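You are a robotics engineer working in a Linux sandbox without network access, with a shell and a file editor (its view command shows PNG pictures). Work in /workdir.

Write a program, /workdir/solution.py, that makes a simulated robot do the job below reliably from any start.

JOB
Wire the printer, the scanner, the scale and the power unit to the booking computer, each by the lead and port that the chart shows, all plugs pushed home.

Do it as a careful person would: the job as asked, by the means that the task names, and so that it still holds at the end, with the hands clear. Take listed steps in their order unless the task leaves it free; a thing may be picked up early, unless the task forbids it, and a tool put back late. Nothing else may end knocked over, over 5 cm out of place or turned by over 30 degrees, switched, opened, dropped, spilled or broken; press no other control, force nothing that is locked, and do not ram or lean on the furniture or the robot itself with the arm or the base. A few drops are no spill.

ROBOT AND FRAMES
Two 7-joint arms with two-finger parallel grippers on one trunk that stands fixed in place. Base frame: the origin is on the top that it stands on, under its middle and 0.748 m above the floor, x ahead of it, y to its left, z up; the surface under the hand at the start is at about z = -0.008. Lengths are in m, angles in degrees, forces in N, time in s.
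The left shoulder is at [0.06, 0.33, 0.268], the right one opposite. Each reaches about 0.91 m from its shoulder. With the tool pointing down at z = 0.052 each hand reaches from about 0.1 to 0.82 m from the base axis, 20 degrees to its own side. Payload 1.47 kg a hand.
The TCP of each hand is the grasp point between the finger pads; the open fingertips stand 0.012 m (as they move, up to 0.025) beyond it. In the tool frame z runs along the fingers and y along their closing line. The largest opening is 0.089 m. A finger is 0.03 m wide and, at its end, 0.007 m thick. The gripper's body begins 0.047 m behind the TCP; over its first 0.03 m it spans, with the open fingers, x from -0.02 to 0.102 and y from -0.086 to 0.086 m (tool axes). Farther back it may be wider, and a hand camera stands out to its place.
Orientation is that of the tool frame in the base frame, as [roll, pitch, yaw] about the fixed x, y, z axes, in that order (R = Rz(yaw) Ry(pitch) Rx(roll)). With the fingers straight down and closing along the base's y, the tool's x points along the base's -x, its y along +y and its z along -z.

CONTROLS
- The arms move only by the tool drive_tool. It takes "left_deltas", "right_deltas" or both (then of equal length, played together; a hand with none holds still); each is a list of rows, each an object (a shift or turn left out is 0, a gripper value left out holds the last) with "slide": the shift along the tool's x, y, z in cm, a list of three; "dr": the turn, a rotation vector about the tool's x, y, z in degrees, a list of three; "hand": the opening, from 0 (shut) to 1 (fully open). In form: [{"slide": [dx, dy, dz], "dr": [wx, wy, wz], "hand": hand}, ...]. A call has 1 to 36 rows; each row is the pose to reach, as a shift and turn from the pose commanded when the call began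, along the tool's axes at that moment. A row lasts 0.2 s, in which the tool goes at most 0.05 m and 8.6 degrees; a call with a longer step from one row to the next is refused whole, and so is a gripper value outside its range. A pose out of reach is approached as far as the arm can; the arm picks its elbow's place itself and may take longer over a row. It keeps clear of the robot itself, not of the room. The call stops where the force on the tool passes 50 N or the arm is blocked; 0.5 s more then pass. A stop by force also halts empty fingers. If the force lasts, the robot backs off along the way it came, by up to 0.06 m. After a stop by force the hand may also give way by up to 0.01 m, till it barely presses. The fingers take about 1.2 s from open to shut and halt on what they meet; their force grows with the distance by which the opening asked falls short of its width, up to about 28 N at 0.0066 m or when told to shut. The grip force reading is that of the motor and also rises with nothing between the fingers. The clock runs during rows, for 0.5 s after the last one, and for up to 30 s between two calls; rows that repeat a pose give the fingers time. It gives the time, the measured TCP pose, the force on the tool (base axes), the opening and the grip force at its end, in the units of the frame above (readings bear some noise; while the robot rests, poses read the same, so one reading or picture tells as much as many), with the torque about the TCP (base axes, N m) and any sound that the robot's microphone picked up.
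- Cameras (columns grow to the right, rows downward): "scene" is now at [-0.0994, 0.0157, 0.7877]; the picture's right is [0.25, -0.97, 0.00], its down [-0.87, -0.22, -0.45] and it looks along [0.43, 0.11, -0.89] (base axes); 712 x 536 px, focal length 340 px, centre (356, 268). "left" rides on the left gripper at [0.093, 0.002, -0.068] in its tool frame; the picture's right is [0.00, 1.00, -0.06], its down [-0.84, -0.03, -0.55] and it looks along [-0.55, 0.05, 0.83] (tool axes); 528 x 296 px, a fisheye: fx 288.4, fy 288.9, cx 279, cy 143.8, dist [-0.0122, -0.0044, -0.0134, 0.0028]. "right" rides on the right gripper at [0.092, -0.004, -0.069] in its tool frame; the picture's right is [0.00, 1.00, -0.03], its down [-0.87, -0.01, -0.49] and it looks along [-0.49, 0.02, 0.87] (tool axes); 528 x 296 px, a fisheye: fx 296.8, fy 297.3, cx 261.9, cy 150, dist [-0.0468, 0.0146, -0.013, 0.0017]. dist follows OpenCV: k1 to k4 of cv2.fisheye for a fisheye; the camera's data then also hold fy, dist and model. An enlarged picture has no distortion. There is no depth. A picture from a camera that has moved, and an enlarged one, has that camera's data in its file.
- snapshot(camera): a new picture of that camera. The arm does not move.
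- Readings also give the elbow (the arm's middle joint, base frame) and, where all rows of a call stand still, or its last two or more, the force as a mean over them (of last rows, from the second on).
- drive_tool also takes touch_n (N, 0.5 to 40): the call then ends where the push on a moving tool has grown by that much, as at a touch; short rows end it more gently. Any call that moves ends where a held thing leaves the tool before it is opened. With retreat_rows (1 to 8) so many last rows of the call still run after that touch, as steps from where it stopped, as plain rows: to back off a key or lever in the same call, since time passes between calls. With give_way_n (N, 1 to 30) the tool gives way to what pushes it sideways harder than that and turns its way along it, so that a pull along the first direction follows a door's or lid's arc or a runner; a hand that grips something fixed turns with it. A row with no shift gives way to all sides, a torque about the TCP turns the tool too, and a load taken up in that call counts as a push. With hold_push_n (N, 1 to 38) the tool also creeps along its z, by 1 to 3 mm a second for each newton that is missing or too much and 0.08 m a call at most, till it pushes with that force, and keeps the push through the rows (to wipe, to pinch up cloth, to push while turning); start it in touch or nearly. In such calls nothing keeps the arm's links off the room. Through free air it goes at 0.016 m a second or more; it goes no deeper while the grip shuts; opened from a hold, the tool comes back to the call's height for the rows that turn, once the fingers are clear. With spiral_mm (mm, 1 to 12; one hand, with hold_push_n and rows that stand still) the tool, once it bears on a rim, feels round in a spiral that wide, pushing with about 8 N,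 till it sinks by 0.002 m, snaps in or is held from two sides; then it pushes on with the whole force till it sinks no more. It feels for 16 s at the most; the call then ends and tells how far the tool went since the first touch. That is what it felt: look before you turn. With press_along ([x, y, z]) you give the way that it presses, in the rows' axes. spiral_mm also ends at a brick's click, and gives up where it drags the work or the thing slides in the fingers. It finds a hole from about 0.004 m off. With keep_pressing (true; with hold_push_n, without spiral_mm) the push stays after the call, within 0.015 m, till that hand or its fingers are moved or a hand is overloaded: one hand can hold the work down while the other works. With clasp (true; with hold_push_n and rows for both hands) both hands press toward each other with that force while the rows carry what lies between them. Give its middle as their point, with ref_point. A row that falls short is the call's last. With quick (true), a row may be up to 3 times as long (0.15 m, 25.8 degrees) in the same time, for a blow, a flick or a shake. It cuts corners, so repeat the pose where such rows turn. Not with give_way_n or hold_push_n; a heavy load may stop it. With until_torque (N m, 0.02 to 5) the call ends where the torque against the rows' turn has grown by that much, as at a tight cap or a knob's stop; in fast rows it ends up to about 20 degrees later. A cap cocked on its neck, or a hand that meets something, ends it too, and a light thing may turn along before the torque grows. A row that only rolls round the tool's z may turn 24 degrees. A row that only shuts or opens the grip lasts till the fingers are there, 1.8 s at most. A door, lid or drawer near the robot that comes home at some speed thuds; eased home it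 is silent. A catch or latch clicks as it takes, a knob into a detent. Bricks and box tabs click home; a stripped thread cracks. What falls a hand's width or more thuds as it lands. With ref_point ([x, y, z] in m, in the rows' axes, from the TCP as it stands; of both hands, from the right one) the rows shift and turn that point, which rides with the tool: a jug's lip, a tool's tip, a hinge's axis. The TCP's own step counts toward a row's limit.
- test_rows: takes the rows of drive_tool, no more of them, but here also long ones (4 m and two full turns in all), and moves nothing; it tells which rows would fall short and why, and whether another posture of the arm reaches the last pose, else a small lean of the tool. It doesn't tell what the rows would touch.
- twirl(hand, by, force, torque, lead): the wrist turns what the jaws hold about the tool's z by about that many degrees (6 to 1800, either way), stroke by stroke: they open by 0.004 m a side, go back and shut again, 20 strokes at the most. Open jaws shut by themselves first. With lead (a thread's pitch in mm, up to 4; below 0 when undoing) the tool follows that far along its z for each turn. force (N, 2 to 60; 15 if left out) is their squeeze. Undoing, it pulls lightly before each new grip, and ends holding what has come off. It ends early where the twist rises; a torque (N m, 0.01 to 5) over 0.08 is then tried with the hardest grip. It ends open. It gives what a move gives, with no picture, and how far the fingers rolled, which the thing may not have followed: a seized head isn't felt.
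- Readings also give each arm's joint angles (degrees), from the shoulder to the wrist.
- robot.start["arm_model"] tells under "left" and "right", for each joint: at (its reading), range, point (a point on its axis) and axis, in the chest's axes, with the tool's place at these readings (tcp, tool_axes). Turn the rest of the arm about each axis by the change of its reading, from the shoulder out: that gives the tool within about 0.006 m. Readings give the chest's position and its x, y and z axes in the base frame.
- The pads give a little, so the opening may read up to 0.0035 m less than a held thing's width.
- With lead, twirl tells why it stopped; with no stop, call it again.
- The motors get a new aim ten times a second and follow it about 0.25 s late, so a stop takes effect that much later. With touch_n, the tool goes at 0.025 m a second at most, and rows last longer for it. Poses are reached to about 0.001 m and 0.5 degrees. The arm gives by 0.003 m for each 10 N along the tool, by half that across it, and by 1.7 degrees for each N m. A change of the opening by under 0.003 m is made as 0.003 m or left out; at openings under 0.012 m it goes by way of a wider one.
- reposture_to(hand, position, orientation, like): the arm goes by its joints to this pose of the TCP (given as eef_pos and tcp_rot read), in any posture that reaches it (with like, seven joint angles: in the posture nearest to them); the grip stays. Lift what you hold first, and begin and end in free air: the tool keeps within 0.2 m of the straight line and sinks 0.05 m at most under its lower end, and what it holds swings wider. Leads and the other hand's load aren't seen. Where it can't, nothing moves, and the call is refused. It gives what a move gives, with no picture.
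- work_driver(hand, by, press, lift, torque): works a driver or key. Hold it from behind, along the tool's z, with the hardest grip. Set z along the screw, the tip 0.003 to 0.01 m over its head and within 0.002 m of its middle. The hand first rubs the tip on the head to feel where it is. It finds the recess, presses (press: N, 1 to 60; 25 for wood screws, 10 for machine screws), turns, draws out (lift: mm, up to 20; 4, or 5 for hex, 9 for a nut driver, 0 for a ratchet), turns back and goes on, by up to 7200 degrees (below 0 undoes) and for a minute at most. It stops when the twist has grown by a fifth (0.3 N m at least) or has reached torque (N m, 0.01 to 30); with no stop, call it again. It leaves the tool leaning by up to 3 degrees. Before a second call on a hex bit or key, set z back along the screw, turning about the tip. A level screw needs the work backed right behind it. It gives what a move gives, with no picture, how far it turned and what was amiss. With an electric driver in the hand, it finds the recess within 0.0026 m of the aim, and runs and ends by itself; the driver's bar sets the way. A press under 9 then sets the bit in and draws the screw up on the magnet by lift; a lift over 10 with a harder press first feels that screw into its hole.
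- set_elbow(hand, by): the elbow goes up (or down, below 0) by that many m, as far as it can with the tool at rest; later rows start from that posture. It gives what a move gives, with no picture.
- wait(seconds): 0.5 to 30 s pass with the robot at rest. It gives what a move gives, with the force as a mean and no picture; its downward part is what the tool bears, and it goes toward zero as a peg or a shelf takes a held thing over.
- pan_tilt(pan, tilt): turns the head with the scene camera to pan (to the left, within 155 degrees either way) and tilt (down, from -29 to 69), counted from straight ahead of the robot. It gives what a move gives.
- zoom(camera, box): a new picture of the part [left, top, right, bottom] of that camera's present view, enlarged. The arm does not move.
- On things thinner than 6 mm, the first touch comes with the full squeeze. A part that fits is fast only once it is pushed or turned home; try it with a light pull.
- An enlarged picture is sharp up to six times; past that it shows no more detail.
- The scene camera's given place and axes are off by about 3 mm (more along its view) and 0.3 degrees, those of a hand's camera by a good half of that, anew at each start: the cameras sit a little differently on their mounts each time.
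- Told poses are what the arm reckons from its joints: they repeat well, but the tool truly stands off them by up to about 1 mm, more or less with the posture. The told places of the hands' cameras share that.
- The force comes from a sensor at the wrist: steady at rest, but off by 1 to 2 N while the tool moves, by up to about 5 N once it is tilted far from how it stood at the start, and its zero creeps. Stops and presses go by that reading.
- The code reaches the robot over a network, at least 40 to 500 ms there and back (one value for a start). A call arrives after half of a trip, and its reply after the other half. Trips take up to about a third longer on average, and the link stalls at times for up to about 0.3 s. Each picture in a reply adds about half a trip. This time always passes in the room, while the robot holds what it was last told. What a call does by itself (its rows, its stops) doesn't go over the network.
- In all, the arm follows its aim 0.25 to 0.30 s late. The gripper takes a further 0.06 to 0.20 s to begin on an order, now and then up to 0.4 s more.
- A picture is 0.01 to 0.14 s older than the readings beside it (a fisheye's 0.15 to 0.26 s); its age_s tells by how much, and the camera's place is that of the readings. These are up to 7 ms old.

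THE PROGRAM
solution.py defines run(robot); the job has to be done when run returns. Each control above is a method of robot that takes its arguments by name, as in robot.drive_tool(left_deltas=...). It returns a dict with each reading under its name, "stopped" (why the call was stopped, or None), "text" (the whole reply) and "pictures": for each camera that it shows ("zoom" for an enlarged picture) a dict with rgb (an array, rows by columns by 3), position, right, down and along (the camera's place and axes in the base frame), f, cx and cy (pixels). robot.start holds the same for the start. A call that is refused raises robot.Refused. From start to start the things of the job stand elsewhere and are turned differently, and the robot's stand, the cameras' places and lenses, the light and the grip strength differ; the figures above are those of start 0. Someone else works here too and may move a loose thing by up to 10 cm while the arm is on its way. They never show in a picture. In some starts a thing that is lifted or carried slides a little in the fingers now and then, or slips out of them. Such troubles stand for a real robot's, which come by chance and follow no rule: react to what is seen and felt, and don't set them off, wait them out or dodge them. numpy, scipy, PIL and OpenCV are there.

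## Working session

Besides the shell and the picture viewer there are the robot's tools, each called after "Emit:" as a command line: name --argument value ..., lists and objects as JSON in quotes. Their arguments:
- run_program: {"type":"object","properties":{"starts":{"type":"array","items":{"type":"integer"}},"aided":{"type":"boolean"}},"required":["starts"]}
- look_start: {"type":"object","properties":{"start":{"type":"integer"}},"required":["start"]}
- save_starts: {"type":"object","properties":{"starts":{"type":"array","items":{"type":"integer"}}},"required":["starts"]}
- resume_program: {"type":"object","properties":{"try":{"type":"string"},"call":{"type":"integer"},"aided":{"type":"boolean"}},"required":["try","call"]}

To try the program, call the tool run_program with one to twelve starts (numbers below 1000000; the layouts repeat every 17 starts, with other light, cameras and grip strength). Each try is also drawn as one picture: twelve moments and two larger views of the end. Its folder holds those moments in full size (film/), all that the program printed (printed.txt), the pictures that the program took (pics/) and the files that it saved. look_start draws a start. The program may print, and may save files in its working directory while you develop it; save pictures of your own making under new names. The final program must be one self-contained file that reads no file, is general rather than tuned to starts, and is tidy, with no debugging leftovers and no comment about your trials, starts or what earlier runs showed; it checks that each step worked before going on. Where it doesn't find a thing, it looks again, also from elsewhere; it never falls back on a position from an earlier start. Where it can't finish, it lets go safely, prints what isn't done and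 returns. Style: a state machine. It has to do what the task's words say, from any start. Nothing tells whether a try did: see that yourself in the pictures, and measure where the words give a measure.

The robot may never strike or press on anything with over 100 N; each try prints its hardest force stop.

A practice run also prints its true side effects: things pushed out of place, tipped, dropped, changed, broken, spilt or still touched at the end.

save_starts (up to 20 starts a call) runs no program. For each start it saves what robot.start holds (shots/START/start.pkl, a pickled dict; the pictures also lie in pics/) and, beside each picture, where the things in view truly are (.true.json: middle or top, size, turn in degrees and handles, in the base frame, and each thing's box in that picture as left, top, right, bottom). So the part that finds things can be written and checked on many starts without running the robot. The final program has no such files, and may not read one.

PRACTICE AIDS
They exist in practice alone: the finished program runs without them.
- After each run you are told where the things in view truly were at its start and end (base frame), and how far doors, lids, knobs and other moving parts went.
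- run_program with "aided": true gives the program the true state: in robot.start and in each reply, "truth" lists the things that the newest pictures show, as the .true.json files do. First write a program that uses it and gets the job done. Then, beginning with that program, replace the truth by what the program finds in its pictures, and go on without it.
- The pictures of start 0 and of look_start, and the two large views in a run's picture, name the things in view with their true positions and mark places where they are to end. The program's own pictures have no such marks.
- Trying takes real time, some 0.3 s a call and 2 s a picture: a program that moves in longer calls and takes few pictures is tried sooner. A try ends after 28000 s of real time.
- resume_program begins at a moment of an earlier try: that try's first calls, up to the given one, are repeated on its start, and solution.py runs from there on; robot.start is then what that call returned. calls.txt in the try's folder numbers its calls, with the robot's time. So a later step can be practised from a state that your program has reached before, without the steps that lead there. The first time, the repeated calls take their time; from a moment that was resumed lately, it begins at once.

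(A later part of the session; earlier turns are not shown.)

```bash
cd /workdir && cat src/b_vision.py
```

```text
# ---------------------------------------------------------------- what the things look like

# Each tone is a range of some of these logarithms: light (brightness against the desk's), red and blue (against
# green), tint (their distance from the desk's), above and below (a narrow thing's brightness against what lies
# round it), stripes (fine contrast).
SLACK = {"light": 0.13, "red": 0.06, "blue": 0.06, "tint": 0.05, "above": 0.06, "below": 0.10, "stripes": 0.015}
TONES = {
    "desk": {"light": (-0.70, 0.18), "tint": (0.0, 0.07)},
    "pale": {"light": (0.10, 2.0), "red": (-0.08, 0.10), "blue": (-0.20, 0.02)},
    "paper": {"light": (-0.30, 2.0), "red": (-0.06, 0.10), "blue": (-0.22, -0.02)},
    "shaded": {"light": (-0.60, 0.40), "red": (-0.10, 0.08), "blue": (-0.18, 0.02)},
    "grey": {"light": (-0.65, -0.08), "red": (-0.12, 0.02), "blue": (-0.06, 0.07)},
    "display": {"light": (-0.35, 0.20), "red": (-0.20, -0.06), "blue": (-0.30, -0.12)},
    "slate": {"light": (-3.0, -0.15), "red": (-0.30, 0.05), "blue": (-0.10, 0.20)},
    "steel": {"light": (-3.0, -0.10), "red": (-0.25, 0.10), "blue": (-0.14, 0.13)},
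    "dim": {"light": (-3.0, -0.38), "red": (-0.25, 0.10), "blue": (-0.14, 0.13)},
    "dark": {"light": (-3.0, -0.55), "red": (-0.25, 0.10), "blue": (-0.14, 0.13)},
    "blue": {"light": (-1.9, -0.45), "red": (-0.60, -0.12), "blue": (0.20, 0.70)},
    "red": {"light": (-2.3, -0.30), "red": (0.35, 4.0), "blue": (-0.50, 0.80)},
    "grille": {"light": (-1.5, -0.05), "stripes": (0.045, 1.0)},
    "WHITE": {"light": (-0.10, 2.0), "red": (-0.08, 0.10), "blue": (-0.18, 0.04), "above": (0.22, 9.0)},
    "BLACK": {"light": (-3.0, -0.35), "red": (-0.25, 0.15), "blue": (-0.18, 0.18), "below": (0.45, 9.0)},
    "ORANGE": {"light": (-1.0, 1.0), "red": (0.36, 2.0), "blue": (-4.0, -0.30)},
    "YELLOW": {"light": (-1.0, 1.0), "red": (-0.05, 0.26), "blue": (-4.0, -0.45)},
}
OFF_WHITE = np.array([0.985, 1.0, 0.965])


@dataclass
class Block:
    """A box with rounded edges, in its thing's frame. Its tones are those of its top and its sides."""
    x: tuple
    y: tuple
    z: tuple
    radius: float
    top: str
    side: str = None
    lean: float = 0.0
    outlined: bool = True

    def __post_init__(self):
        bounds = np.array([self.x, self.y, self.z], float)
        self.axes = turn("y", self.lean)
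        self.middle, self.half = self.axes @ bounds.mean(axis=1), np.diff(bounds)[:, 0] / 2

    def own(self, points):
        return (points - self.middle) @ self.axes

    def distance(self, points):
        return np.linalg.norm(np.maximum(np.abs(self.own(points)) - self.half, 0), axis=1)

    def corners(self, margin):
        return self.middle + np.array(list(itertools.product((1, -1), repeat=3))) * (self.half + margin) @ self.axes.T

    def hides(self, points, eye):
        points, eye = self.own(points), self.own(eye)
        rays, half = eye - points + 1e-12, self.half - 0.35 * self.radius
        first, second = (-half - points) / rays, (half - points) / rays
        enter, leave = np.minimum(first, second).max(axis=1), np.maximum(first, second).min(axis=1)
        return (enter < leave) & (leave > 1e-4)

    def faces(self, eye, spacing):
        """A tone and a grid of points for each face that looks toward the eye."""
        sight = self.own(eye) / np.linalg.norm(self.own(eye))
        spreads = [np.linspace(-1, 1, max(int(half / spacing), 4)) * max(half - 0.7 * spacing, 0.7 * half)
                   for half in self.half]
        for axis, tone in enumerate((self.side, self.side, self.top)):
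            if tone and abs(sight[axis]) > 0.25 and np.delete(self.half, axis).min() > 0.002:
                grid = itertools.product(*spreads[:axis], [np.sign(sight[axis]) * self.half[axis]], *spreads[axis + 1:])
                yield tone, self.middle + np.array(list(grid)) @ self.axes.T

    def edges(self, eye, spacing):
        """Points along each edge in sight, the directions across it, and the tone inside if it is an outline."""
        eye, core = self.own(eye), np.maximum(self.half - self.radius, 0)
        for (i, j), signs in itertools.product(((0, 1), (0, 2), (1, 2)), itertools.product((1, -1), repeat=2)):
            along = 3 - i - j
            seen = [axis for axis, sign in zip((i, j), signs) if sign * eye[axis] > self.half[axis]]
            count = int(2 * core[along] / spacing)
            if not (self.outlined and seen and count):
                continue
            outward = np.zeros(3)
            outward[[i, j]] = signs
            points = outward * core + np.outer((np.arange(count) + 0.5) / count * 2 - 1, np.eye(3)[along] * core)
            across = np.cross(np.eye(3)[along], eye - points)
            across *= np.where(across @ outward < 0, -1, 1)[:, None] / np.linalg.norm(across, axis=1)[:, None]
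            points = points + self.radius * (across if len(seen) == 1 else outward / np.sqrt(2))
            tone = None if len(seen) == 2 else self.top if seen == [2] else self.side
            yield self.middle + points @ self.axes.T, across @ self.axes.T, tone


@dataclass
class Shape:
    """Blocks on the desk. x runs from a device's front to its back, and from a plug's cord to its tip."""
    blocks: list
    spacing: float = 0.008
    ground: str = None

    def in_sight(self, block, points, eye):
        hidden = [other.hides(points, eye) for other in self.blocks if other.radius and other is not block]
        return ~np.any(hidden + [np.zeros(len(points), bool)], axis=0)

    def edges(self, eye, blocks=None, spacing=None):
        for block in blocks or self.blocks:
            for points, across, tone in block.edges(eye, spacing or self.spacing):
                keep = self.in_sight(block, points, eye)
                yield points[keep], across[keep], tone

    def patches(self, eye):
        """Groups of (tone, points): one that should not show the tones, round the outline, then one for each block."""
        toned = [block for block in self.blocks if block.top or block.side]
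        outline = [(points, across, tone) for points, across, tone in self.edges(eye, toned) if tone]
        groups = [[(tone, (points + self.spacing * across)[::2]) for points, across, tone in outline]]
        groups += [[(tone, points[self.in_sight(block, points, eye)])
                    for tone, points in block.faces(eye, self.spacing)] for block in toned]
        if self.ground:
            groups += [[(self.ground, (points + 1.5 * self.spacing * across)[np.sign(across[:, 1].round(2)) == side])
                        for points, across, _ in outline] for side in (1, -1)]
        return [[(tone, points) for tone, points in group if len(points)] for group in groups]


def span(width, middle=0.0):
    return middle - width / 2, middle + width / 2


DEPTH = 0.11
FRONT = -DEPTH / 2
PORT_HEIGHT = 0.036


def case(width, height, top, side):
    return Block(span(DEPTH), span(width), (0.004, height), 0.003, top, side)


def grille(width, height):
    return Block(span(0.06, 0.006), span(width), (height, height + 0.0005), 0.0, "grille")


DEVICES = {
    "COMPUTER": Shape([case(0.24, 0.064, None, "dim"), grille(0.203, 0.064)]),
    "PRINTER": Shape([case(0.13, 0.094, "paper", "shaded"),
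                      Block(span(0.063, 0.016), span(0.104), (0.088, 0.111), 0.006, "grey"),
                      Block(span(0.005, -0.032), span(0.088), (0.094, 0.0945), 0.0, None)]),
    "SCANNER": Shape([case(0.085, 0.064, "dark", "dark"),
                      Block(span(0.046, 0.030), span(0.072), (0.110, 0.166), 0.008, "dark", "dark"),
                      Block((0.006, 0.007), span(0.055), (0.116, 0.157), 0.0, None, "red")]),
    "SCALE": Shape([case(0.14, 0.064, "pale", "shaded"),
                    Block(span(0.070, 0.016), span(0.133), (0.066, 0.071), 0.0, "steel"),
                    Block(span(0.020, -0.038), span(0.060), (0.064, 0.0645), 0.0, "display")]),
    "POWER UNIT": Shape([case(0.08, 0.070, "blue", "blue"), grille(0.043, 0.070)]),
}
PORT_NAMES = ("PRINT", "SPARE", "SCAN", "SCALE", "POWER")
PORT_PITCH = 0.046
BODY = 0.028
CORD = 0.0045
CORD_OPENING = CORD + 0.012


@dataclass
class Lead:
    """The sizes of a lead's plugs and of the ports that take them."""
    colour: str
    width: float
    height: float
    tip: float
    tip_size: tuple
    port: tuple
    round_port: bool = False

    @property
    def opening(self):
        return self.width + 0.009

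    @property
    def diagonal(self):
        return np.hypot(self.width, self.height)

    def roll(self, gap):
        """How far a plug is rolled over between fingers that hold it by its edges at this gap."""
        return bearing((self.width, self.height)) - np.degrees(np.arccos(min(gap / self.diagonal, 1.0)))

    @cached_property
    def plug(self):
        level, colour, (tip_width, tip_height) = self.height / 2, self.colour, self.tip_size
        return Shape([Block(span(BODY), span(self.width), (0.0, self.height), 0.002, colour, colour),
                      Block((-0.034, -BODY / 2), span(0.0055), span(0.0055, level), 0.002, colour),
                      Block((BODY / 2, BODY / 2 + self.tip), span(tip_width), span(tip_height, level), 0.0, None)],
                     0.004, "desk")

    @cached_property
    def cord(self):
        return Shape([Block(span(0.03), span(CORD), (0.0, CORD), 0.002, self.colour, self.colour)], 0.005, "desk")


LEADS = {lead.colour: lead for lead in (
    Lead("WHITE", 0.018, 0.011, 0.009, (0.012, 0.0045), (0.0144, 0.0067)),
    Lead("ORANGE", 0.018, 0.011, 0.009, (0.012, 0.0045), (0.0144, 0.0067)),
    Lead("YELLOW", 0.017, 0.014, 0.013, (0.0117, 0.008), (0.014, 0.0104)),
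    Lead("BLACK", 0.013, 0.013, 0.010, (0.005, 0.005), (0.0077, 0.0077), True))}

CHART_LEAN = 30.0
CHART = Shape([Block((0.0, 0.003), span(0.42), (0.05, 0.306), 0.0, None, None, CHART_LEAN),
               Block((-0.0005, 0.0), (-0.06, 0.21), (0.05, 0.306), 0.0, None, "paper", CHART_LEAN, False),
               Block((-0.0005, 0.0), (-0.202, -0.072), (0.045, 0.263), 0.0, None, "slate", CHART_LEAN)], 0.01)
CHART_ROWS = 0.206 - 0.0463 * np.arange(4)


# ---------------------------------------------------------------- pictures

def usual_colour(rgb):
    """The colour that most of these pixels are near to."""
    pixels = rgb.reshape(-1, 3)
    pixels = np.log(pixels[::max(len(pixels) // 3000, 1)] + 8.0)
    tones = np.c_[pixels.mean(axis=1) / 0.2, (pixels[:, ::2] - pixels[:, 1:2]) / 0.035]
    near = np.abs(tones[::15, None] - tones).max(axis=2) < 1
    return np.exp(np.median(pixels[near[near.sum(axis=1).argmax()]], axis=0)) - 8.0


class View:
    """A picture together with its camera."""

    def __init__(self, picture):
        self.picture = picture
        self.rgb = np.asarray(picture["rgb"], np.float32)
        self.eye = np.array(picture["position"], float)
        self.axes = np.array([picture["right"], picture["down"], picture["along"]], float).T
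        self.scale = picture["f"] * abs(self.axes[2, 2]) / self.eye[2]
        self.desk_colour, self.balance = None, np.ones(3)
        self.fingers = []
        self.maps = {}

    def project(self, points):
        camera = self.picture
        x, y, z = np.moveaxis((points - self.eye) @ self.axes, -1, 0)
        if camera.get("model") == "fisheye":
            radius = np.hypot(x, y) + 1e-9
            angle = np.arctan2(radius, z)
            scale = angle * np.polyval([*camera["dist"][::-1], 1.0], angle ** 2) / radius
        else:
            scale = 1 / np.maximum(z, 1e-3)
        return camera["cx"] + camera["f"] * x * scale, camera["cy"] + camera.get("fy", camera["f"]) * y * scale

    def shows(self, points):
        column, row = self.project(points)
        return (column > 2) & (row > 2) & (column < self.rgb.shape[1] - 2) & (row < self.rgb.shape[0] - 2)

    def sample(self, image, points, border=cv2.BORDER_REPLICATE):
        column, row = (np.float32(value - 0.5) for value in self.project(points))
        return cv2.remap(image, column, row, cv2.INTER_LINEAR, borderMode=border)

    def blurred(self, image, point, size):
        """The image, smoothed over a length in metres at the point."""
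        pixels = size * self.picture["f"] / np.linalg.norm(point - self.eye)
        return cv2.GaussianBlur(image, (0, 0), max(pixels, 0.5))

    def flatten(self, middle, right, up, width, height, pitch):
        """A rectangle in space as it looks from straight in front."""
        across, upward = np.meshgrid(np.arange(pitch - width, width, 2 * pitch) / 2,
                                     np.arange(height - pitch, -height, -2 * pitch) / 2)
        points = middle + across[..., None] * right + upward[..., None] * up
        return self.sample(self.blurred(self.rgb, middle, 0.4 * pitch), points)

    def without(self, image, solids):
        """The image with zeros where any of the convex solids, each given by its corners, would show."""
        image = np.array(image, np.float32)
        for corners in solids:
            cv2.fillConvexPoly(image, cv2.convexHull(np.int32(np.c_[self.project(corners)])), 0)
        return image

    def square(self, size):
        """A square of pixels that covers about that size on the desk."""
        return np.ones((int(size * self.scale / 2) * 2 + 1,) * 2, np.uint8)

    @cached_property
    def features(self):
        rgb = cv2.GaussianBlur(self.rgb, (0, 0), 0.6)
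        logs, desk = (np.log(np.float32(colour) * np.float32(self.balance) + 4) for colour in (rgb, self.desk_colour))
        red, blue = logs[..., 0] - logs[..., 1], logs[..., 2] - logs[..., 1]
        light = np.log((rgb.mean(axis=2) + 1) / np.float32(self.desk_colour.mean()))
        detail = light - cv2.GaussianBlur(light, (0, 0), 0.002 * self.scale)
        contrast = cv2.GaussianBlur(np.abs(detail), (0, 0), 0.0025 * self.scale)
        return {"light": light, "red": red, "blue": blue,
                "tint": np.hypot(red - desk[0] + desk[1], blue - desk[2] + desk[1]),
                "above": cv2.morphologyEx(light, cv2.MORPH_TOPHAT, self.square(0.03)),
                "below": cv2.morphologyEx(light, cv2.MORPH_BLACKHAT, self.square(0.03)),
                "stripes": cv2.morphologyEx(contrast, cv2.MORPH_OPEN, self.square(0.02))}

    def likeness(self, tone):
        """For each pixel, from 0 to 1, how well it fits the tone."""
        if tone not in self.maps:
            misfit = sum(((self.features[name] - np.clip(self.features[name], *limits)) / SLACK[name]) ** 2
                         for name, limits in TONES[tone].items())
            self.maps[tone] = self.without(np.exp(-misfit), self.fingers)
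        return self.maps[tone]

    def strands(self, colours):
        """For each pixel, from 0 to 1, how much it looks like a lead of one of the colours."""
        return np.minimum(np.max([self.likeness(colour) for colour in colours], axis=0), 1 - self.likeness("desk"))

    def tone_fit(self, shape, place, shifts):
        """How well the shape's tones are there, and end at its outline, for each shift of the place."""
        shares = []
        for group in shape.patches(place.local(self.eye)):
            found = [self.sample(self.likeness(tone), place.world(points) + shifts[:, None], cv2.BORDER_CONSTANT)
                     for tone, points in group]
            shares.append(np.hstack(found).mean(axis=1) if found else np.full(len(shifts), 0.4))
        return (1 - 0.8 * shares[0]) * np.prod(np.add(shares[1:], 0.003), axis=0) ** 0.5

    def edge_fit(self, shape, place, reach, width):
        """The place within about reach at which the shape's edges lie on the picture's, and their strength."""
        image = self.blurred(np.sqrt(self.rgb / self.desk_colour.mean()).astype(np.float32),
                             place.world(shape.blocks[0].middle), 0.7 * width)
        points, across, _ = zip(*shape.edges(place.local(self.eye), spacing=min(shape.spacing, 3 * width)))
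        points, across = np.vstack(points), np.vstack(across) * width
        shown = self.shows(place.world(points))
        if shown.mean() < 0.4:
            return place, 0.0
        pairs = np.stack([points + across, points - across])[:, shown]
        lever = np.radians(np.hypot(*shape.blocks[0].half[:2]))

        def strength(shifts, arc):
            turned = Place(place.origin, place.heading + arc / lever).world(pairs)
            outer, inner = (self.sample(image, side + shifts[:, None]) for side in turned)
            step = np.linalg.norm(outer - inner, axis=2)
            return (step / (step + 0.15)).mean(axis=1, dtype=float)

        steps = np.arange(-round(reach / width), round(reach / width) + 1) * width
        shifts = level_grid(steps, steps)
        table = np.array([strength(shifts, arc) for arc in steps])
        arc, shift = np.unravel_index(table.argmax(), table.shape)
        start = np.array([*shifts[shift, :2], steps[arc]])
        options = {"initial_simplex": start + 0.5 * width * np.eye(4, 3), "xatol": width / 20, "fatol": 1e-3}
        best = minimize(lambda change: -strength(np.array([[*change[:2], 0.0]]), change[2])[0], start,
                        method="Nelder-Mead", options=options)
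        return Place(place.origin + (*best.x[:2], 0.0), place.heading + best.x[2] / lever), -best.fun

    def candidates(self, shape, spots, headings, count, least_fit=0.15):
        """The best places for the shape by its tones, among the spots and headings."""
        best = np.zeros((len(spots), 2))
        sectors = np.round(np.arctan2(*(spots - self.eye).T[1::-1]) / 0.3)
        for sector, heading in itertools.product(np.unique(sectors), headings):
            inside = np.flatnonzero(sectors == sector)
            middle = spots[inside].mean(axis=0)
            fit = self.tone_fit(shape, Place(middle, heading), spots[inside] - middle)
            better = fit > best[inside, 0]
            best[inside[better]] = np.c_[fit, np.full(len(fit), heading)][better]
        for _ in range(count):
            if not len(spots) or best[:, 0].max() < least_fit:
                return
            index = best[:, 0].argmax()
            yield Place(spots[index], best[index, 1])
            best[np.linalg.norm(spots - spots[index], axis=1) < 3 * shape.spacing, 0] = 0

    def refine(self, shape, place):
        """(score, place) for the best fit of the shape near a place."""
        place, _ = self.edge_fit(shape, place, 1.2 * shape.spacing, 0.4 * shape.spacing)
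        place, edges = self.edge_fit(shape, place, 0.25 * shape.spacing, 0.25 * shape.spacing)
        return edges * self.tone_fit(shape, place, np.zeros((1, 3)))[0], place

    def find(self, shape, spots, headings, count=3, guess=None):
        """(score, place) for the places where the shape seems to be, the best first."""
        steps = np.arange(-8, 9) * shape.spacing / 2
        near, turns = level_grid(steps, steps), np.arange(-9, 10, 3)
        places = [next(self.candidates(shape, place.world(near), place.heading + turns, 1), place)
                  for place in self.candidates(shape, spots, headings, count)]
        found = sorted((self.refine(shape, place) for place in places + [guess] if place), key=lambda item: -item[0])
        return [(score, place) for rank, (score, place) in enumerate(found)
                if all(place.distance(better.origin) > 0.03 for _, better in found[:rank])]

    def best(self, shape, spots, headings, least_score, guess=None):
        """The likeliest place for a wide thing, if any. Its edges fix it to the sides; in doubt the guess wins."""
        found = self.find(shape, spots, headings)
        found += [self.refine(shape, place.moved(y=y)) for _, place in found[:1] for y in (-0.04, -0.02, 0.02, 0.04)]
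        if guess:
            score, place = self.refine(shape, guess)
            found.append((1.2 * score, place))
        score, place = max(found, key=lambda item: item[0], default=(0.0, None))
        return place if score > least_score else None


def mosaic(whole, parts, enlargement):
    """One sharp picture from a pinhole camera's whole view and enlarged parts of it."""
    picture = {**whole, **{key: whole[key] * enlargement for key in ("f", "cx", "cy")}}
    rgb = np.float32(cv2.resize(whole["rgb"], None, fx=enlargement, fy=enlargement, interpolation=cv2.INTER_CUBIC))
    for part in parts:
        scale = picture["f"] / part["f"]
        matrix = np.array([[scale, 0, picture["cx"] - 0.5 - scale * (part["cx"] - 0.5)],
                           [0, scale, picture["cy"] - 0.5 - scale * (part["cy"] - 0.5)]])
        rows, columns = (np.minimum(np.minimum(np.arange(n), np.arange(n)[::-1]) / 25, 1)
                         for n in part["rgb"].shape[:2])
        weight, sharp = (cv2.warpAffine(np.float32(image), matrix, rgb.shape[1::-1], flags=cv2.INTER_CUBIC)
                         for image in (np.outer(rows, columns), part["rgb"]))
        rgb += weight[..., None] * (sharp - rgb)
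    return {**picture, "rgb": np.clip(rgb, 0, 255)}


def level_grid(xs, ys, z=0.0):
    return np.stack(np.meshgrid(xs, ys, [z], indexing="ij"), axis=-1).reshape(-1, 3)


def word_fit(patch, word, heights):
    """How much some part of the patch looks like the word, in letters that are so many pixels high."""
    sheet = Image.new("L", (600, 100))
    ImageDraw.Draw(sheet).text((20, 20), word, 255, ImageFont.load_default(60), stroke_width=1)
    left, top, right, bottom = sheet.getbbox()
    printed = np.float32(sheet.crop((left - 8, top - 6, right + 8, bottom + 6)))
    grey = cv2.GaussianBlur(patch.mean(axis=2), (0, 0), 1.0)
    fits = [0.0]
    for height, stretch in itertools.product(heights, np.arange(0.92, 1.15, 0.03)):
        scale = height / (bottom - top)
        model = cv2.resize(printed, None, fx=scale * stretch, fy=scale, interpolation=cv2.INTER_AREA)
        model = cv2.GaussianBlur(model, (0, 0), 1.0)
        if np.less_equal(model.shape, grey.shape).all():
            fits.append(np.abs(cv2.matchTemplate(np.diff(grey), np.diff(model), cv2.TM_CCOEFF_NORMED)).max())
    return max(fits)


def read_words(patches, words, heights):
    """Which of the words stands in each patch, if each is used once at most."""
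    fits = np.array([[word_fit(patch, word, heights) for word in words] for patch in patches])
    rows, columns = linear_sum_assignment(fits, maximize=True)
    TRACE("words", fits[rows, columns].round(2))
    if np.sum(fits[rows, columns] >= np.maximum(fits.max(axis=1), 0.62)) < min(len(patches), len(words) - 1):
        raise StepFailed("the writing could not be read")
    return [words[column] for column in columns]


def read_chart(view, place):
    """(device, colour of the lead, port of the computer) for each row of the chart."""
    right, up = -place.axes[:, 1], (place.axes @ turn("y", CHART_LEAN))[:, 2]

    def column(words, middle, rise, heights):
        patches = [view.flatten(place.origin + middle * right + (row + rise) * up, right, up, 0.15, 0.055, 0.001)
                   for row in CHART_ROWS]
        return read_words(patches, words, heights)

    return list(zip(column(list(DEVICES)[1:], -0.133, 0.002, range(11, 20)),
                    column(list(LEADS), 0.0, 0.012, range(12, 17)),
                    column(PORT_NAMES, 0.137, -0.002, range(16, 22))))


def port_fit(view, port, lead, reach):
    """How strongly the rim of the lead's port shows, for shifts of its place along the front. Gives both."""
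    half = np.array(lead.port) / 2 - 0.0006
    if lead.round_port:
        across = np.array([(np.cos(angle), np.sin(angle)) for angle in np.radians(np.arange(-41, 319, 360 / 40))])
        rim = across * half
    else:
        across = np.repeat([(1, 0), (0, 1), (-1, 0), (0, -1)], 10, axis=0)
        rim = (across + across[:, ::-1] * np.tile(np.linspace(-0.85, 0.85, 10), 4)[:, None]) * half
    shifts = level_grid(*(np.arange(-limit, limit + 1e-6, 0.0002) for limit in reach))[:, [2, 0, 1]]
    light = view.blurred(np.log(view.rgb.mean(axis=2) + 6), port.origin, 0.0002)
    on_rim, in_hole = (view.sample(light, port.world(np.insert(rim + offset * across, 0, 0, axis=1) + shifts[:, None]))
                       for offset in (0.0003, -0.0006))
    sides = np.tanh((on_rim - in_hole) / 0.3).reshape(len(shifts), 4, -1).mean(axis=2)
    return (sides.mean(axis=1) + sides.min(axis=1)) / 2, shifts


def find_port(view, port, lead, reach):
    """The shift from the supposed place of a port to the real one, in its own axes."""
    fits, shifts = port_fit(view, port, lead, reach)
    TRACE("port", round(fits.max(), 2), (shifts[fits.argmax()] * 1000).round(1))
    if fits.max() < 0.3:
        raise StepFailed("a port is not where it should be")
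    return shifts[fits > 0.95 * fits.max()].mean(axis=0)
```

```bash
cd /workdir && cat src/c_arm.py src/d_cameras.py src/dbg.py src/t_quick.py
```

```text
# ---------------------------------------------------------------- arms

class Linkage:
    """Kinematics of one arm: a shoulder of three joints, an elbow and an offset wrist."""

    def __init__(self, model, chest):
        self.limits = np.array(model["range"], float)
        points, axes = np.array(model["point"] + [model["tcp"]]) + chest, np.array(model["axis"], float)
        tool_axes = np.array(model["tool_axes"]).T
        for i, angle in enumerate(model["at"]):
            back = rotation_matrix(-angle * axes[i] / np.linalg.norm(axes[i]))
            points[i:] = points[i] + (points[i:] - points[i]) @ back.T
            axes[i:] = axes[i:] @ back.T
            tool_axes = back @ tool_axes
        self.signs = np.sign(axes.sum(axis=1))
        self.shoulder, self.flange = points[1], np.round(tool_axes)
        self.upper, self.fore, self.hand = np.diff(points[[1, 3, 5, 7]], axis=0) * (1, 0, 1)

    def forward(self, angles):
        """The tool's position and axes, a point on each joint's axis, and those axes."""
        frame, point, points, axes = np.eye(3), self.shoulder, [], []
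        links = {3: self.upper, 4: self.fore, 6: self.hand}
        for i, angle in enumerate(angles * self.signs):
            if i in links:
                point = point + frame @ links[i]
            points.append(point)
            axes.append(frame[:, 2 - i % 2] * self.signs[i])
            frame = frame @ turn("zy"[i % 2], angle)
        return point, frame @ self.flange, np.array(points), np.array(axes)

    def postures(self, position, axes):
        """Joint angles that give the pose, for a range of angles of the last joint."""
        upper, fore = np.linalg.norm(self.upper), np.linalg.norm(self.fore)
        straight = bearing(self.upper[::-2]) - bearing(self.fore[::-2])
        for last in np.arange(-168.0, 169.0, 6.0):
            wrist_axes = axes @ self.flange.T @ turn("z", -last)
            reach = position - wrist_axes @ self.hand - self.shoulder
            cosine = (reach @ reach - upper ** 2 - fore ** 2) / (2 * upper * fore)
            if abs(cosine) >= 1:
                continue
            elbow = straight + np.degrees(np.arccos(cosine))
            own_reach = self.upper + turn("y", elbow) @ self.fore
            aim = turn("z", bearing(reach)) @ turn("y", bearing((reach[2], np.hypot(*reach[:2]))))
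            untilt = turn("y", -bearing(own_reach[::-2]))
            forearm, hinge = (untilt @ turn("y", elbow))[:, 2], aim.T @ wrist_axes[:, 1]
            cosine = -forearm[2] * hinge[2] / (forearm[0] * np.hypot(*hinge[:2]) + 1e-12)
            if abs(cosine) >= 1:
                continue
            for side in (1, -1):
                frame = aim @ turn("z", bearing(hinge) + side * np.degrees(np.arccos(cosine))) @ untilt
                first, second = bearing(frame[:, 2]), np.degrees(np.arccos(frame[2, 2]))
                third = bearing(frame[2] * (-1, 1, 1))
                if abs(third) > 90:
                    first, second, third = wrap(first + 180), -second, wrap(third + 180)
                rest = (frame @ turn("y", elbow)).T @ wrist_axes
                fifth, sixth = bearing((rest[1, 1], -rest[0, 1])), bearing((rest[2, 2], -rest[2, 0]))
                yield np.array([first, second, third, elbow, fifth, sixth, last]) * self.signs

    def strain(self, angles, points):
        """How awkward a posture is: joints near their stops, the elbow low or far to one side."""
        room = np.minimum(angles - self.limits[:, 0], self.limits[:, 1] - angles)
        reach, elbow = points[5] - self.shoulder, points[3] - self.shoulder
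        elbow = elbow - reach * (elbow @ reach) / (reach @ reach)
        sideways = elbow @ np.cross(UP, reach) / np.hypot(*reach[:2])
        swivel = np.degrees(np.arcsin(min(abs(sideways) / np.linalg.norm(elbow), 1.0)))
        if room.min() < 3 or swivel > 60 or elbow[2] < 0:
            return np.inf
        return (swivel / 30) ** 2 + np.sum(np.maximum(1 - room / 20, 0) ** 2) * 4 + (angles[5] < 0)

    def route_strain(self, angles, route):
        """The worst strain when the route is followed from a posture with the least joint motion."""
        position, axes, points, hinges = self.forward(angles)
        worst = self.strain(angles, points)
        for start, goal in zip(route, route[1:]):
            for target, target_axes in poses_between(start, goal, 0.02, 5.0):
                if worst == np.inf:
                    return worst
                error = np.r_[target - position, np.radians(rotation_vector(target_axes @ axes.T))]
                jacobian = np.vstack([np.cross(hinges, position - points).T, hinges.T])
                step = jacobian.T @ np.linalg.solve(jacobian @ jacobian.T + 1e-5 * np.eye(6), error)
                angles = angles + np.degrees(step)
                position, axes, points, hinges = self.forward(angles)
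                reached = np.linalg.norm(target - position) < 0.01
                worst = max(worst, self.strain(angles, points)) if reached else np.inf
        return worst

    def starts(self, route):
        """(strain, angles) of the easiest posture in which to start the route, for each way of holding the wrist."""
        easiest = {}
        for angles in self.postures(*route[0]):
            kind, strain = (angles[5] > 0, angles[6] > 0), self.route_strain(angles, route)
            if strain < easiest.get(kind, (np.inf,))[0]:
                easiest[kind] = (strain, angles)
        return easiest.values()


FULL_OPENING = 0.089
FINGERTIP = 0.025
FINGER_HALF_WIDTH = 0.015
FINGER_THICKNESS = 0.007
GRIP_POINT = -0.0055
TRAVEL_HEIGHT = 0.27
LOOKING_HEIGHT = 0.15
PARKED = np.array([0.0, -50.0, -25.0, 105.0, 0.0, 125.0, 0.0])
TURNING = np.array([10.0, -50.0, 0.0, 110.0])


@lru_cache
def hand_outline(gap):
    """Points on the outside of the fingers, the gripper's body and the camera, in the tool's frame."""
    points = []
    for above_tips in np.arange(0.0, 0.18, 0.006):
        side = gap / 2 + np.interp(above_tips, (0.0, 0.044, 0.058, 0.072, 0.1),
                                   (FINGER_THICKNESS, 0.018, 0.032, 0.038, 0.044))
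        front = np.interp(above_tips, (0.05, 0.072, 0.1, 0.12), (FINGER_HALF_WIDTH, 0.02, 0.02, 0.04))
        points.append(level_grid((-front, 0.0, front), np.linspace(-side, side, 7), FINGERTIP - above_tips))
        if above_tips > 0.07:
            points.append(level_grid(np.linspace(0.03, 0.115, 6), (-0.025, 0.025), FINGERTIP - above_tips))
    return np.vstack(points)


def finger_corners(gap, side):
    """The corners of a solid round one finger, in the tool's frame."""
    return np.vstack([level_grid((-0.018, 0.018), side * (gap / 2 + np.array([-0.002, thickness])), z)
                      for thickness, z in ((0.009, FINGERTIP + 0.002), (0.028, -0.035))])


@dataclass(frozen=True)
class Hold:
    """How a hand stands to a plug: turned, tilted to one side, and with the fingertips so high over its underside."""
    degrees: float = 0.0
    tilt: float = 0.0
    tips: float = 0.0013

    def at(self, place):
        """The hand's pose, with the front of the plug's body clear of the fingers."""
        axes = place.axes @ turn("x", self.tilt) @ tool(self.degrees)
        return place.at(GRIP_POINT, 0.0, self.tips) - FINGERTIP * axes[:, 2], axes


STRAIGHT = Hold()


class Arm:
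    """One arm. It keeps track of the commanded pose, from which drive_tool counts its rows."""

    def __init__(self, robot, side):
        self.robot, self.side = robot, side
        self.linkage = Linkage(robot.start["arm_model"][side], np.array(robot.start["chest position"]))
        self.reply = robot.start
        self.aim = self.first_pose = self.pose

    def read(self, name):
        return np.array(self.reply[f"{self.side}_{name}"], float)

    @property
    def pose(self):
        return self.position, Rotation.from_euler("xyz", self.read("tcp_rot"), degrees=True).as_matrix()

    @property
    def position(self):
        return self.read("eef_pos")

    @property
    def force(self):
        return self.read("ft_force")

    @property
    def gap(self):
        return float(self.read("finger_gap"))

    def rows(self, poses):
        origin, axes = self.aim
        return [{"slide": (100 * axes.T @ (position - origin)).tolist(),
                 "dr": rotation_vector(axes.T @ goal).tolist()} for position, goal in poses]

    def drive(self, position=None, axes=None, gap=None, step=0.03, turn_step=7.5, rest=1, **options):
        """Goes in a straight line. Tells whether nothing stopped it."""
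        goal = (self.aim[0] if position is None else np.array(position, float), self.aim[1] if axes is None else axes)
        poses = poses_between(self.aim, goal, step, turn_step) + [goal] * rest
        while poses:
            batch, poses = poses[:22], poses[22:]
            rows = self.rows(batch)
            if gap is not None:
                rows[0]["hand"] = min(gap / FULL_OPENING, 1.0)
            self.reply = self.robot.drive_tool(**{f"{self.side}_deltas": rows}, **options)
            DEBUG(self, goal)
            if "out of reach" in self.reply["text"]:
                self.aim = self.pose
                raise StepFailed(f"a pose is out of the {self.side} arm's reach")
            if self.reply["stopped"]:
                self.aim = self.pose
                return False
            self.aim = batch[-1]
        return True

    def move(self, *pose, **options):
        if not self.drive(*pose, **options):
            raise StepFailed(f"the {self.side} arm was stopped: {self.reply['stopped']}")

    def settle(self, position, axes, **options):
        """Goes to a pose in free air and takes out the error that is left."""
        self.move(position, axes, rest=2, **options)
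        for _ in range(2):
            shift, twist = position - self.position, axes @ self.pose[1].T
            if np.linalg.norm(shift) > 0.006:
                raise StepFailed(f"something is in the way of the {self.side} hand")
            if np.linalg.norm(shift) > 0.0003 or np.linalg.norm(rotation_vector(twist)) > 0.3:
                self.move(self.aim[0] + shift, twist @ self.aim[1], rest=2)

    def touch(self, shift):
        """Feels along the shift. Gives the position where the hand met something."""
        if self.drive(self.aim[0] + shift, step=0.0018, touch_n=4):
            raise StepFailed("the hand felt nothing where something should be")
        return self.position

    def grip(self, gap):
        self.drive(gap=gap, rest=3)

    def can_follow(self, route):
        poses = [pose for leg in zip([self.aim] + route, route) for pose in poses_between(*leg, 1.0, 45.0)]
        text = self.robot.test_rows(**{f"{self.side}_deltas": self.rows(poses)})["text"]
        TRACE(text[:300]) if "fall short" in text else None
        return "fall short" not in text

    def over(self, position, axes):
        """A pose high over the desk and well within reach, near the one given."""
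        outward = (position - self.linkage.shoulder)[:2]
        outward *= np.clip(np.linalg.norm(outward), 0.24, 0.52) / np.linalg.norm(outward)
        return np.array([*(self.linkage.shoulder[:2] + outward), TRAVEL_HEIGHT]), axes

    def rise(self):
        if self.position[2] < TRAVEL_HEIGHT - 0.01:
            for position in (self.aim[0] + 0.04 * UP, self.over(*self.aim)[0]):
                with suppress(StepFailed):
                    self.drive(position, rest=0)

    def swing_to(self, angles, splits=2):
        """Goes by the joints, in halves if the way is too wide for one go. Tells whether it got there."""
        present = self.read("joint angles")
        if np.abs(present - angles).max() < 2:
            return True
        position, axes, _, _ = self.linkage.forward(angles)
        try:
            self.reply = self.robot.reposture_to(
                hand=self.side, position=position.tolist(), like=angles.tolist(),
                orientation=Rotation.from_matrix(axes).as_euler("xyz", degrees=True).tolist())
        except self.robot.Refused:
            TRACE("refused", self.side, present.round(), angles.round()) if not splits else None
            return splits > 0 and all(self.swing_to(stop, splits - 1) for stop in ((present + angles) / 2, angles))
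        self.aim = self.pose
        TRACE("posture", self.side, angles.round(), self.read("joint angles").round(), self.reply["stopped"]) if self.reply["stopped"] or np.abs(angles - self.read("joint angles")).max() > 12 else None
        return not self.reply["stopped"]

    def take_posture(self, angles):
        """Rises and goes to a posture. A wrist that has to turn over does so high up, where there is room."""
        self.rise()
        ends = (self.read("joint angles"), angles)
        stops = [np.r_[TURNING, (end[4], -85, 0) if end[5] < 0 else PARKED[4:]] for end in ends]
        return all(self.swing_to(stop) for stop in stops * int(abs(stops[0][4] - stops[1][4]) > 90) + [angles])

    def park(self, swing=0.0):
        """Folds the arm up out of the head's view, swung inward about its base by so many degrees."""
        if not self.take_posture(PARKED + swing * np.eye(7)[0]):
            raise StepFailed(f"the {self.side} arm does not get out of the way")
# ---------------------------------------------------------------- cameras

class Cameras:
    """Takes the pictures and evens out the cameras' colours and mounting errors."""

    def __init__(self, robot):
        self.robot = robot
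        self.first = {name: View(picture) for name, picture in robot.start["pictures"].items()}
        head = self.first["scene"]
        self.middle = (head.eye - head.axes[:, 2] * head.eye[2] / head.axes[2, 2])[1]
        self.errors = {"left": np.zeros(3), "right": np.zeros(3)}
        self.desk_colour = None

    def enlarge(self, name, point, size):
        half, whole = np.array(size) / 2, self.first[name]
        middle = np.clip(point, half, whole.rgb.shape[1::-1] - half)
        box = [int(edge) for edge in np.r_[middle - half, middle + half]]
        return self.robot.zoom(camera=name, box=box)["pictures"]["zoom"]

    def overview(self, with_chart=False):
        """The head's view of the desk, sharpened by enlarged parts and with its whites set right."""
        whole = View(self.robot.snapshot(camera="scene")["pictures"]["scene"])
        points = [(0.62, self.middle - 0.08, 0.13)] if with_chart else []
        points += [(0.36, self.middle + y, 0.0) for y in (0.32, -0.44, -0.04)]
        size = np.array(whole.rgb.shape[1::-1]) / 2.8
        parts = [self.enlarge("scene", whole.project(np.array(point)), size) for point in points]
        view = View(mosaic(whole.picture, parts, 3))
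        view.desk_colour = usual_colour(view.flatten((0.32, self.middle, 0.0), *np.eye(3)[:2], 0.14, 0.8, 0.005))
        pixels = view.rgb[::4, ::4].reshape(-1, 3)
        white = pixels[(pixels.mean(axis=1) > 1.15 * view.desk_colour.mean()) & (pixels.max(axis=1) < 250)
                       & (pixels.min(axis=1) > 0.7 * pixels.max(axis=1))]
        if len(white):
            view.balance = OFF_WHITE / np.median(white / white[:, 1:2], axis=0)
        self.desk_colour = view.desk_colour * view.balance
        return view

    def close_up(self, arm, point=None, size=280):
        """What the hand's camera sees: all of it, or a square of that many pixels round a point."""
        position, axes = arm.pose
        if point is None:
            picture = self.robot.snapshot(camera=arm.side)["pictures"][arm.side]
        else:
            as_at_first = arm.first_pose[0] + arm.first_pose[1] @ axes.T @ (point - position)
            picture = self.enlarge(arm.side, self.first[arm.side].project(as_at_first), (size, size))
        view = View({**picture, "position": np.array(picture["position"]) + axes @ self.errors[arm.side]})
        view.fingers = [position + finger_corners(arm.gap, side) @ axes.T for side in (1, -1)]
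        desk = level_grid(np.arange(0.1, 0.39, 0.01), self.middle + np.arange(-0.6, 0.45, 0.01))
        desk = desk[view.shows(desk)]
        view.desk_colour = usual_colour(view.sample(view.rgb, desk[None]) if len(desk) > 100 else view.rgb)
        view.balance = self.desk_colour / view.desk_colour * view.desk_colour[1] / self.desk_colour[1]
        return view

    def calibrate(self, arm):
        """Corrects the place of the hand's camera by where it sees the shut fingers against the bare desk."""
        position, axes = arm.pose
        corner = position + axes @ (FINGER_HALF_WIDTH, 0.0, FINGERTIP)
        view, pitch = self.close_up(arm, corner, 120), 0.0001
        light = np.log(view.flatten(corner, axes[:, 1], -axes[:, 2], 0.04, 0.04, pitch).mean(axis=2) + 6)
        model = np.pad(np.zeros((50, 140), np.float32), ((0, 20), (20, 20)), constant_values=1)
        _, fit, _, (column, row) = cv2.minMaxLoc(cv2.matchTemplate(light, model, cv2.TM_CCOEFF_NORMED))
        error = -pitch * np.array([0, column + 90 - 200, row + 50 - 200])
        sight = axes.T @ (corner - view.eye)
        TRACE("calibrate", arm.side, round(fit, 2), (error * 1000).round(1))
        SAVE("calib", view, arm.pose)
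        if fit > 0.5 and np.linalg.norm(error) < 0.008:
            self.errors[arm.side] += error - sight * (error @ sight) / (sight @ sight)


import pickle, time
VERBOSE = False
LOGF = open('log.txt', 'w'); COUNT = [0]; JOB = [None]; LAST = {}
np.set_printoptions(suppress=True, legacy='1.25')
def TRACE(*a): LOGF.write('   ' + ' '.join(map(str, a)) + '\n'); LOGF.flush()
_print = print
def print(*a):
    TRACE('!!!', *a); j = JOB[0]; t = j.task
    _print(COUNT[0], (t.name if isinstance(t, Device) else t.lead.colour + '>' + t.device.name) if t else '', *[str(x)[:130] for x in a])
class Spy:
    def __init__(s, r):
        s.r = r; s.start = dict(r.start); s.Refused = r.Refused
        if len(s.start['pictures']) < 3: s.start['pictures'] = {c: r.snapshot(camera=c)['pictures'][c] for c in ('scene', 'left', 'right')}
    def __getattr__(s, n):
        def f(**k):
            COUNT[0] += 1; out = getattr(s.r, n)(**k); LAST.update(out)
            if 'heard' in out['text'] and 'snap' not in out['text']: TRACE('HEARD', [l for l in out['text'].split('\n') if 'heard' in l])
            return out
        return f
def STATE(job, state):
    JOB[0] = job; t = job.task
    LOGF.write(f"{COUNT[0]} t{LAST.get('time_s', 0):.0f} {state.__name__} {(t.name if isinstance(t, Device) else t.lead.colour + '>' + t.device.name) if t and state.__name__ != 'choose' else ''}\n")
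PUSHF = open('push.txt', 'w')
def PUSHLOG(job, mouth, force):
    a = job.arm; PUSHF.write(f"{COUNT[0]} {(mouth.local(a.position)*1e3).round(1)} F{force.round(1)} M{(a.read('moment')@mouth.axes).round(2)} r{(rotation_vector(a.pose[1]@tool(mouth.heading).T)@mouth.axes).round(1)}\n"); PUSHF.flush()
def ABORT(job, state): return state and state.__name__ == 'choose' and (job.setbacks > 10 or COUNT[0] > 1400)
def SAVE(name, view, *extra):
    pickle.dump((view.picture, view.desk_colour, view.balance, extra, LAST.get('truth')), open(f'{COUNT[0]:04d}_{name}.pkl', 'wb'))
def TRUTH(job):
    c = [t for t in LAST.get('truth') or [] if t['name'] == job.task.lead.colour.lower() + ' plug']
    if not c: return ''
    t = min(c, key=lambda t: np.linalg.norm(job.plug.origin - t['centre']))
    e = job.plug.local(t['centre']) * 1000 - ((job.task.lead.tip * 1000 - 10) / 2, 0, job.task.lead.height * 500 + 1); a = wrap(t['yaw'] + 90 - job.plug.heading)
    return f"T{e.round(1)} {a:.1f} {t.get('tilt')}" if np.abs(e).max() > 2.5 or abs(a) > 3 else ''
def DEBUG(arm, goal):
    r = arm.reply
    ex = [l for l in r['text'].split('\n') if not l.startswith(('left_','right_','chest','head','time','left joints','right joints','stops so far')) and l != r['stopped'] and 'snap' not in l]
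    if VERBOSE or ex or (r['stopped'] and 'as much as was asked' not in r['stopped']):
        TRACE(' ', COUNT[0], arm.side[0], np.round(goal[0]*1000,1).tolist(), 'e', np.round((arm.position-goal[0])*1000,1).tolist(), 'F', arm.force.tolist(), arm.gap, (r['stopped'] or '')[:100], ex or '')


NAMES={'COMPUTER':'booking computer','PRINTER':'waybill printer','SCANNER':'desk scanner','SCALE':'desk scale','POWER UNIT':'power unit'}
CH=[("PRINTER","WHITE","PRINT"),("SCANNER","ORANGE","SCAN"),("SCALE","YELLOW","SCALE"),("POWER UNIT","BLACK","POWER")]
def quick(robot,height,errors,cls=Job):
    job=cls(Spy(robot)); desk=job.desk; JOB[0]=job
    desk.height=height; job.cameras.errors={k:np.array(v)/1000 for k,v in zip(('left','right'),errors)}
    for name,colour,label in CH:
        side=int(np.sign(SLOTS[name])); o=Port(desk.devices[name],LEADS[colour],side)
        o.partner=Port(desk.computer,LEADS[colour],-side,label,partner=o,offset=PORT_PITCH*(2-PORT_NAMES.index(label))); desk.ports+=[o,o.partner]
    job.look_from_above()
    for d in desk.devices.values(): d.place=Place(d.place.origin+np.array([*errors[2],0])/1000,d.place.heading); d.done=True
    desk.row=desk.computer.place
    job.look_from_above()
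    for p in desk.ports: p.pushed=p.filled
    return job
def go(job,state):
    job.survey=state; job.run()
def loose(job,colour):
    t=[t for t in job.robot.snapshot(camera=job.arm.side)['truth'] if t['name']==colour.lower()+' plug']
    return [(x['centre'],x['yaw'],round(1000*np.ptp(x['foot_top_z']))) for x in t if x['centre'][0]<0.385]
```

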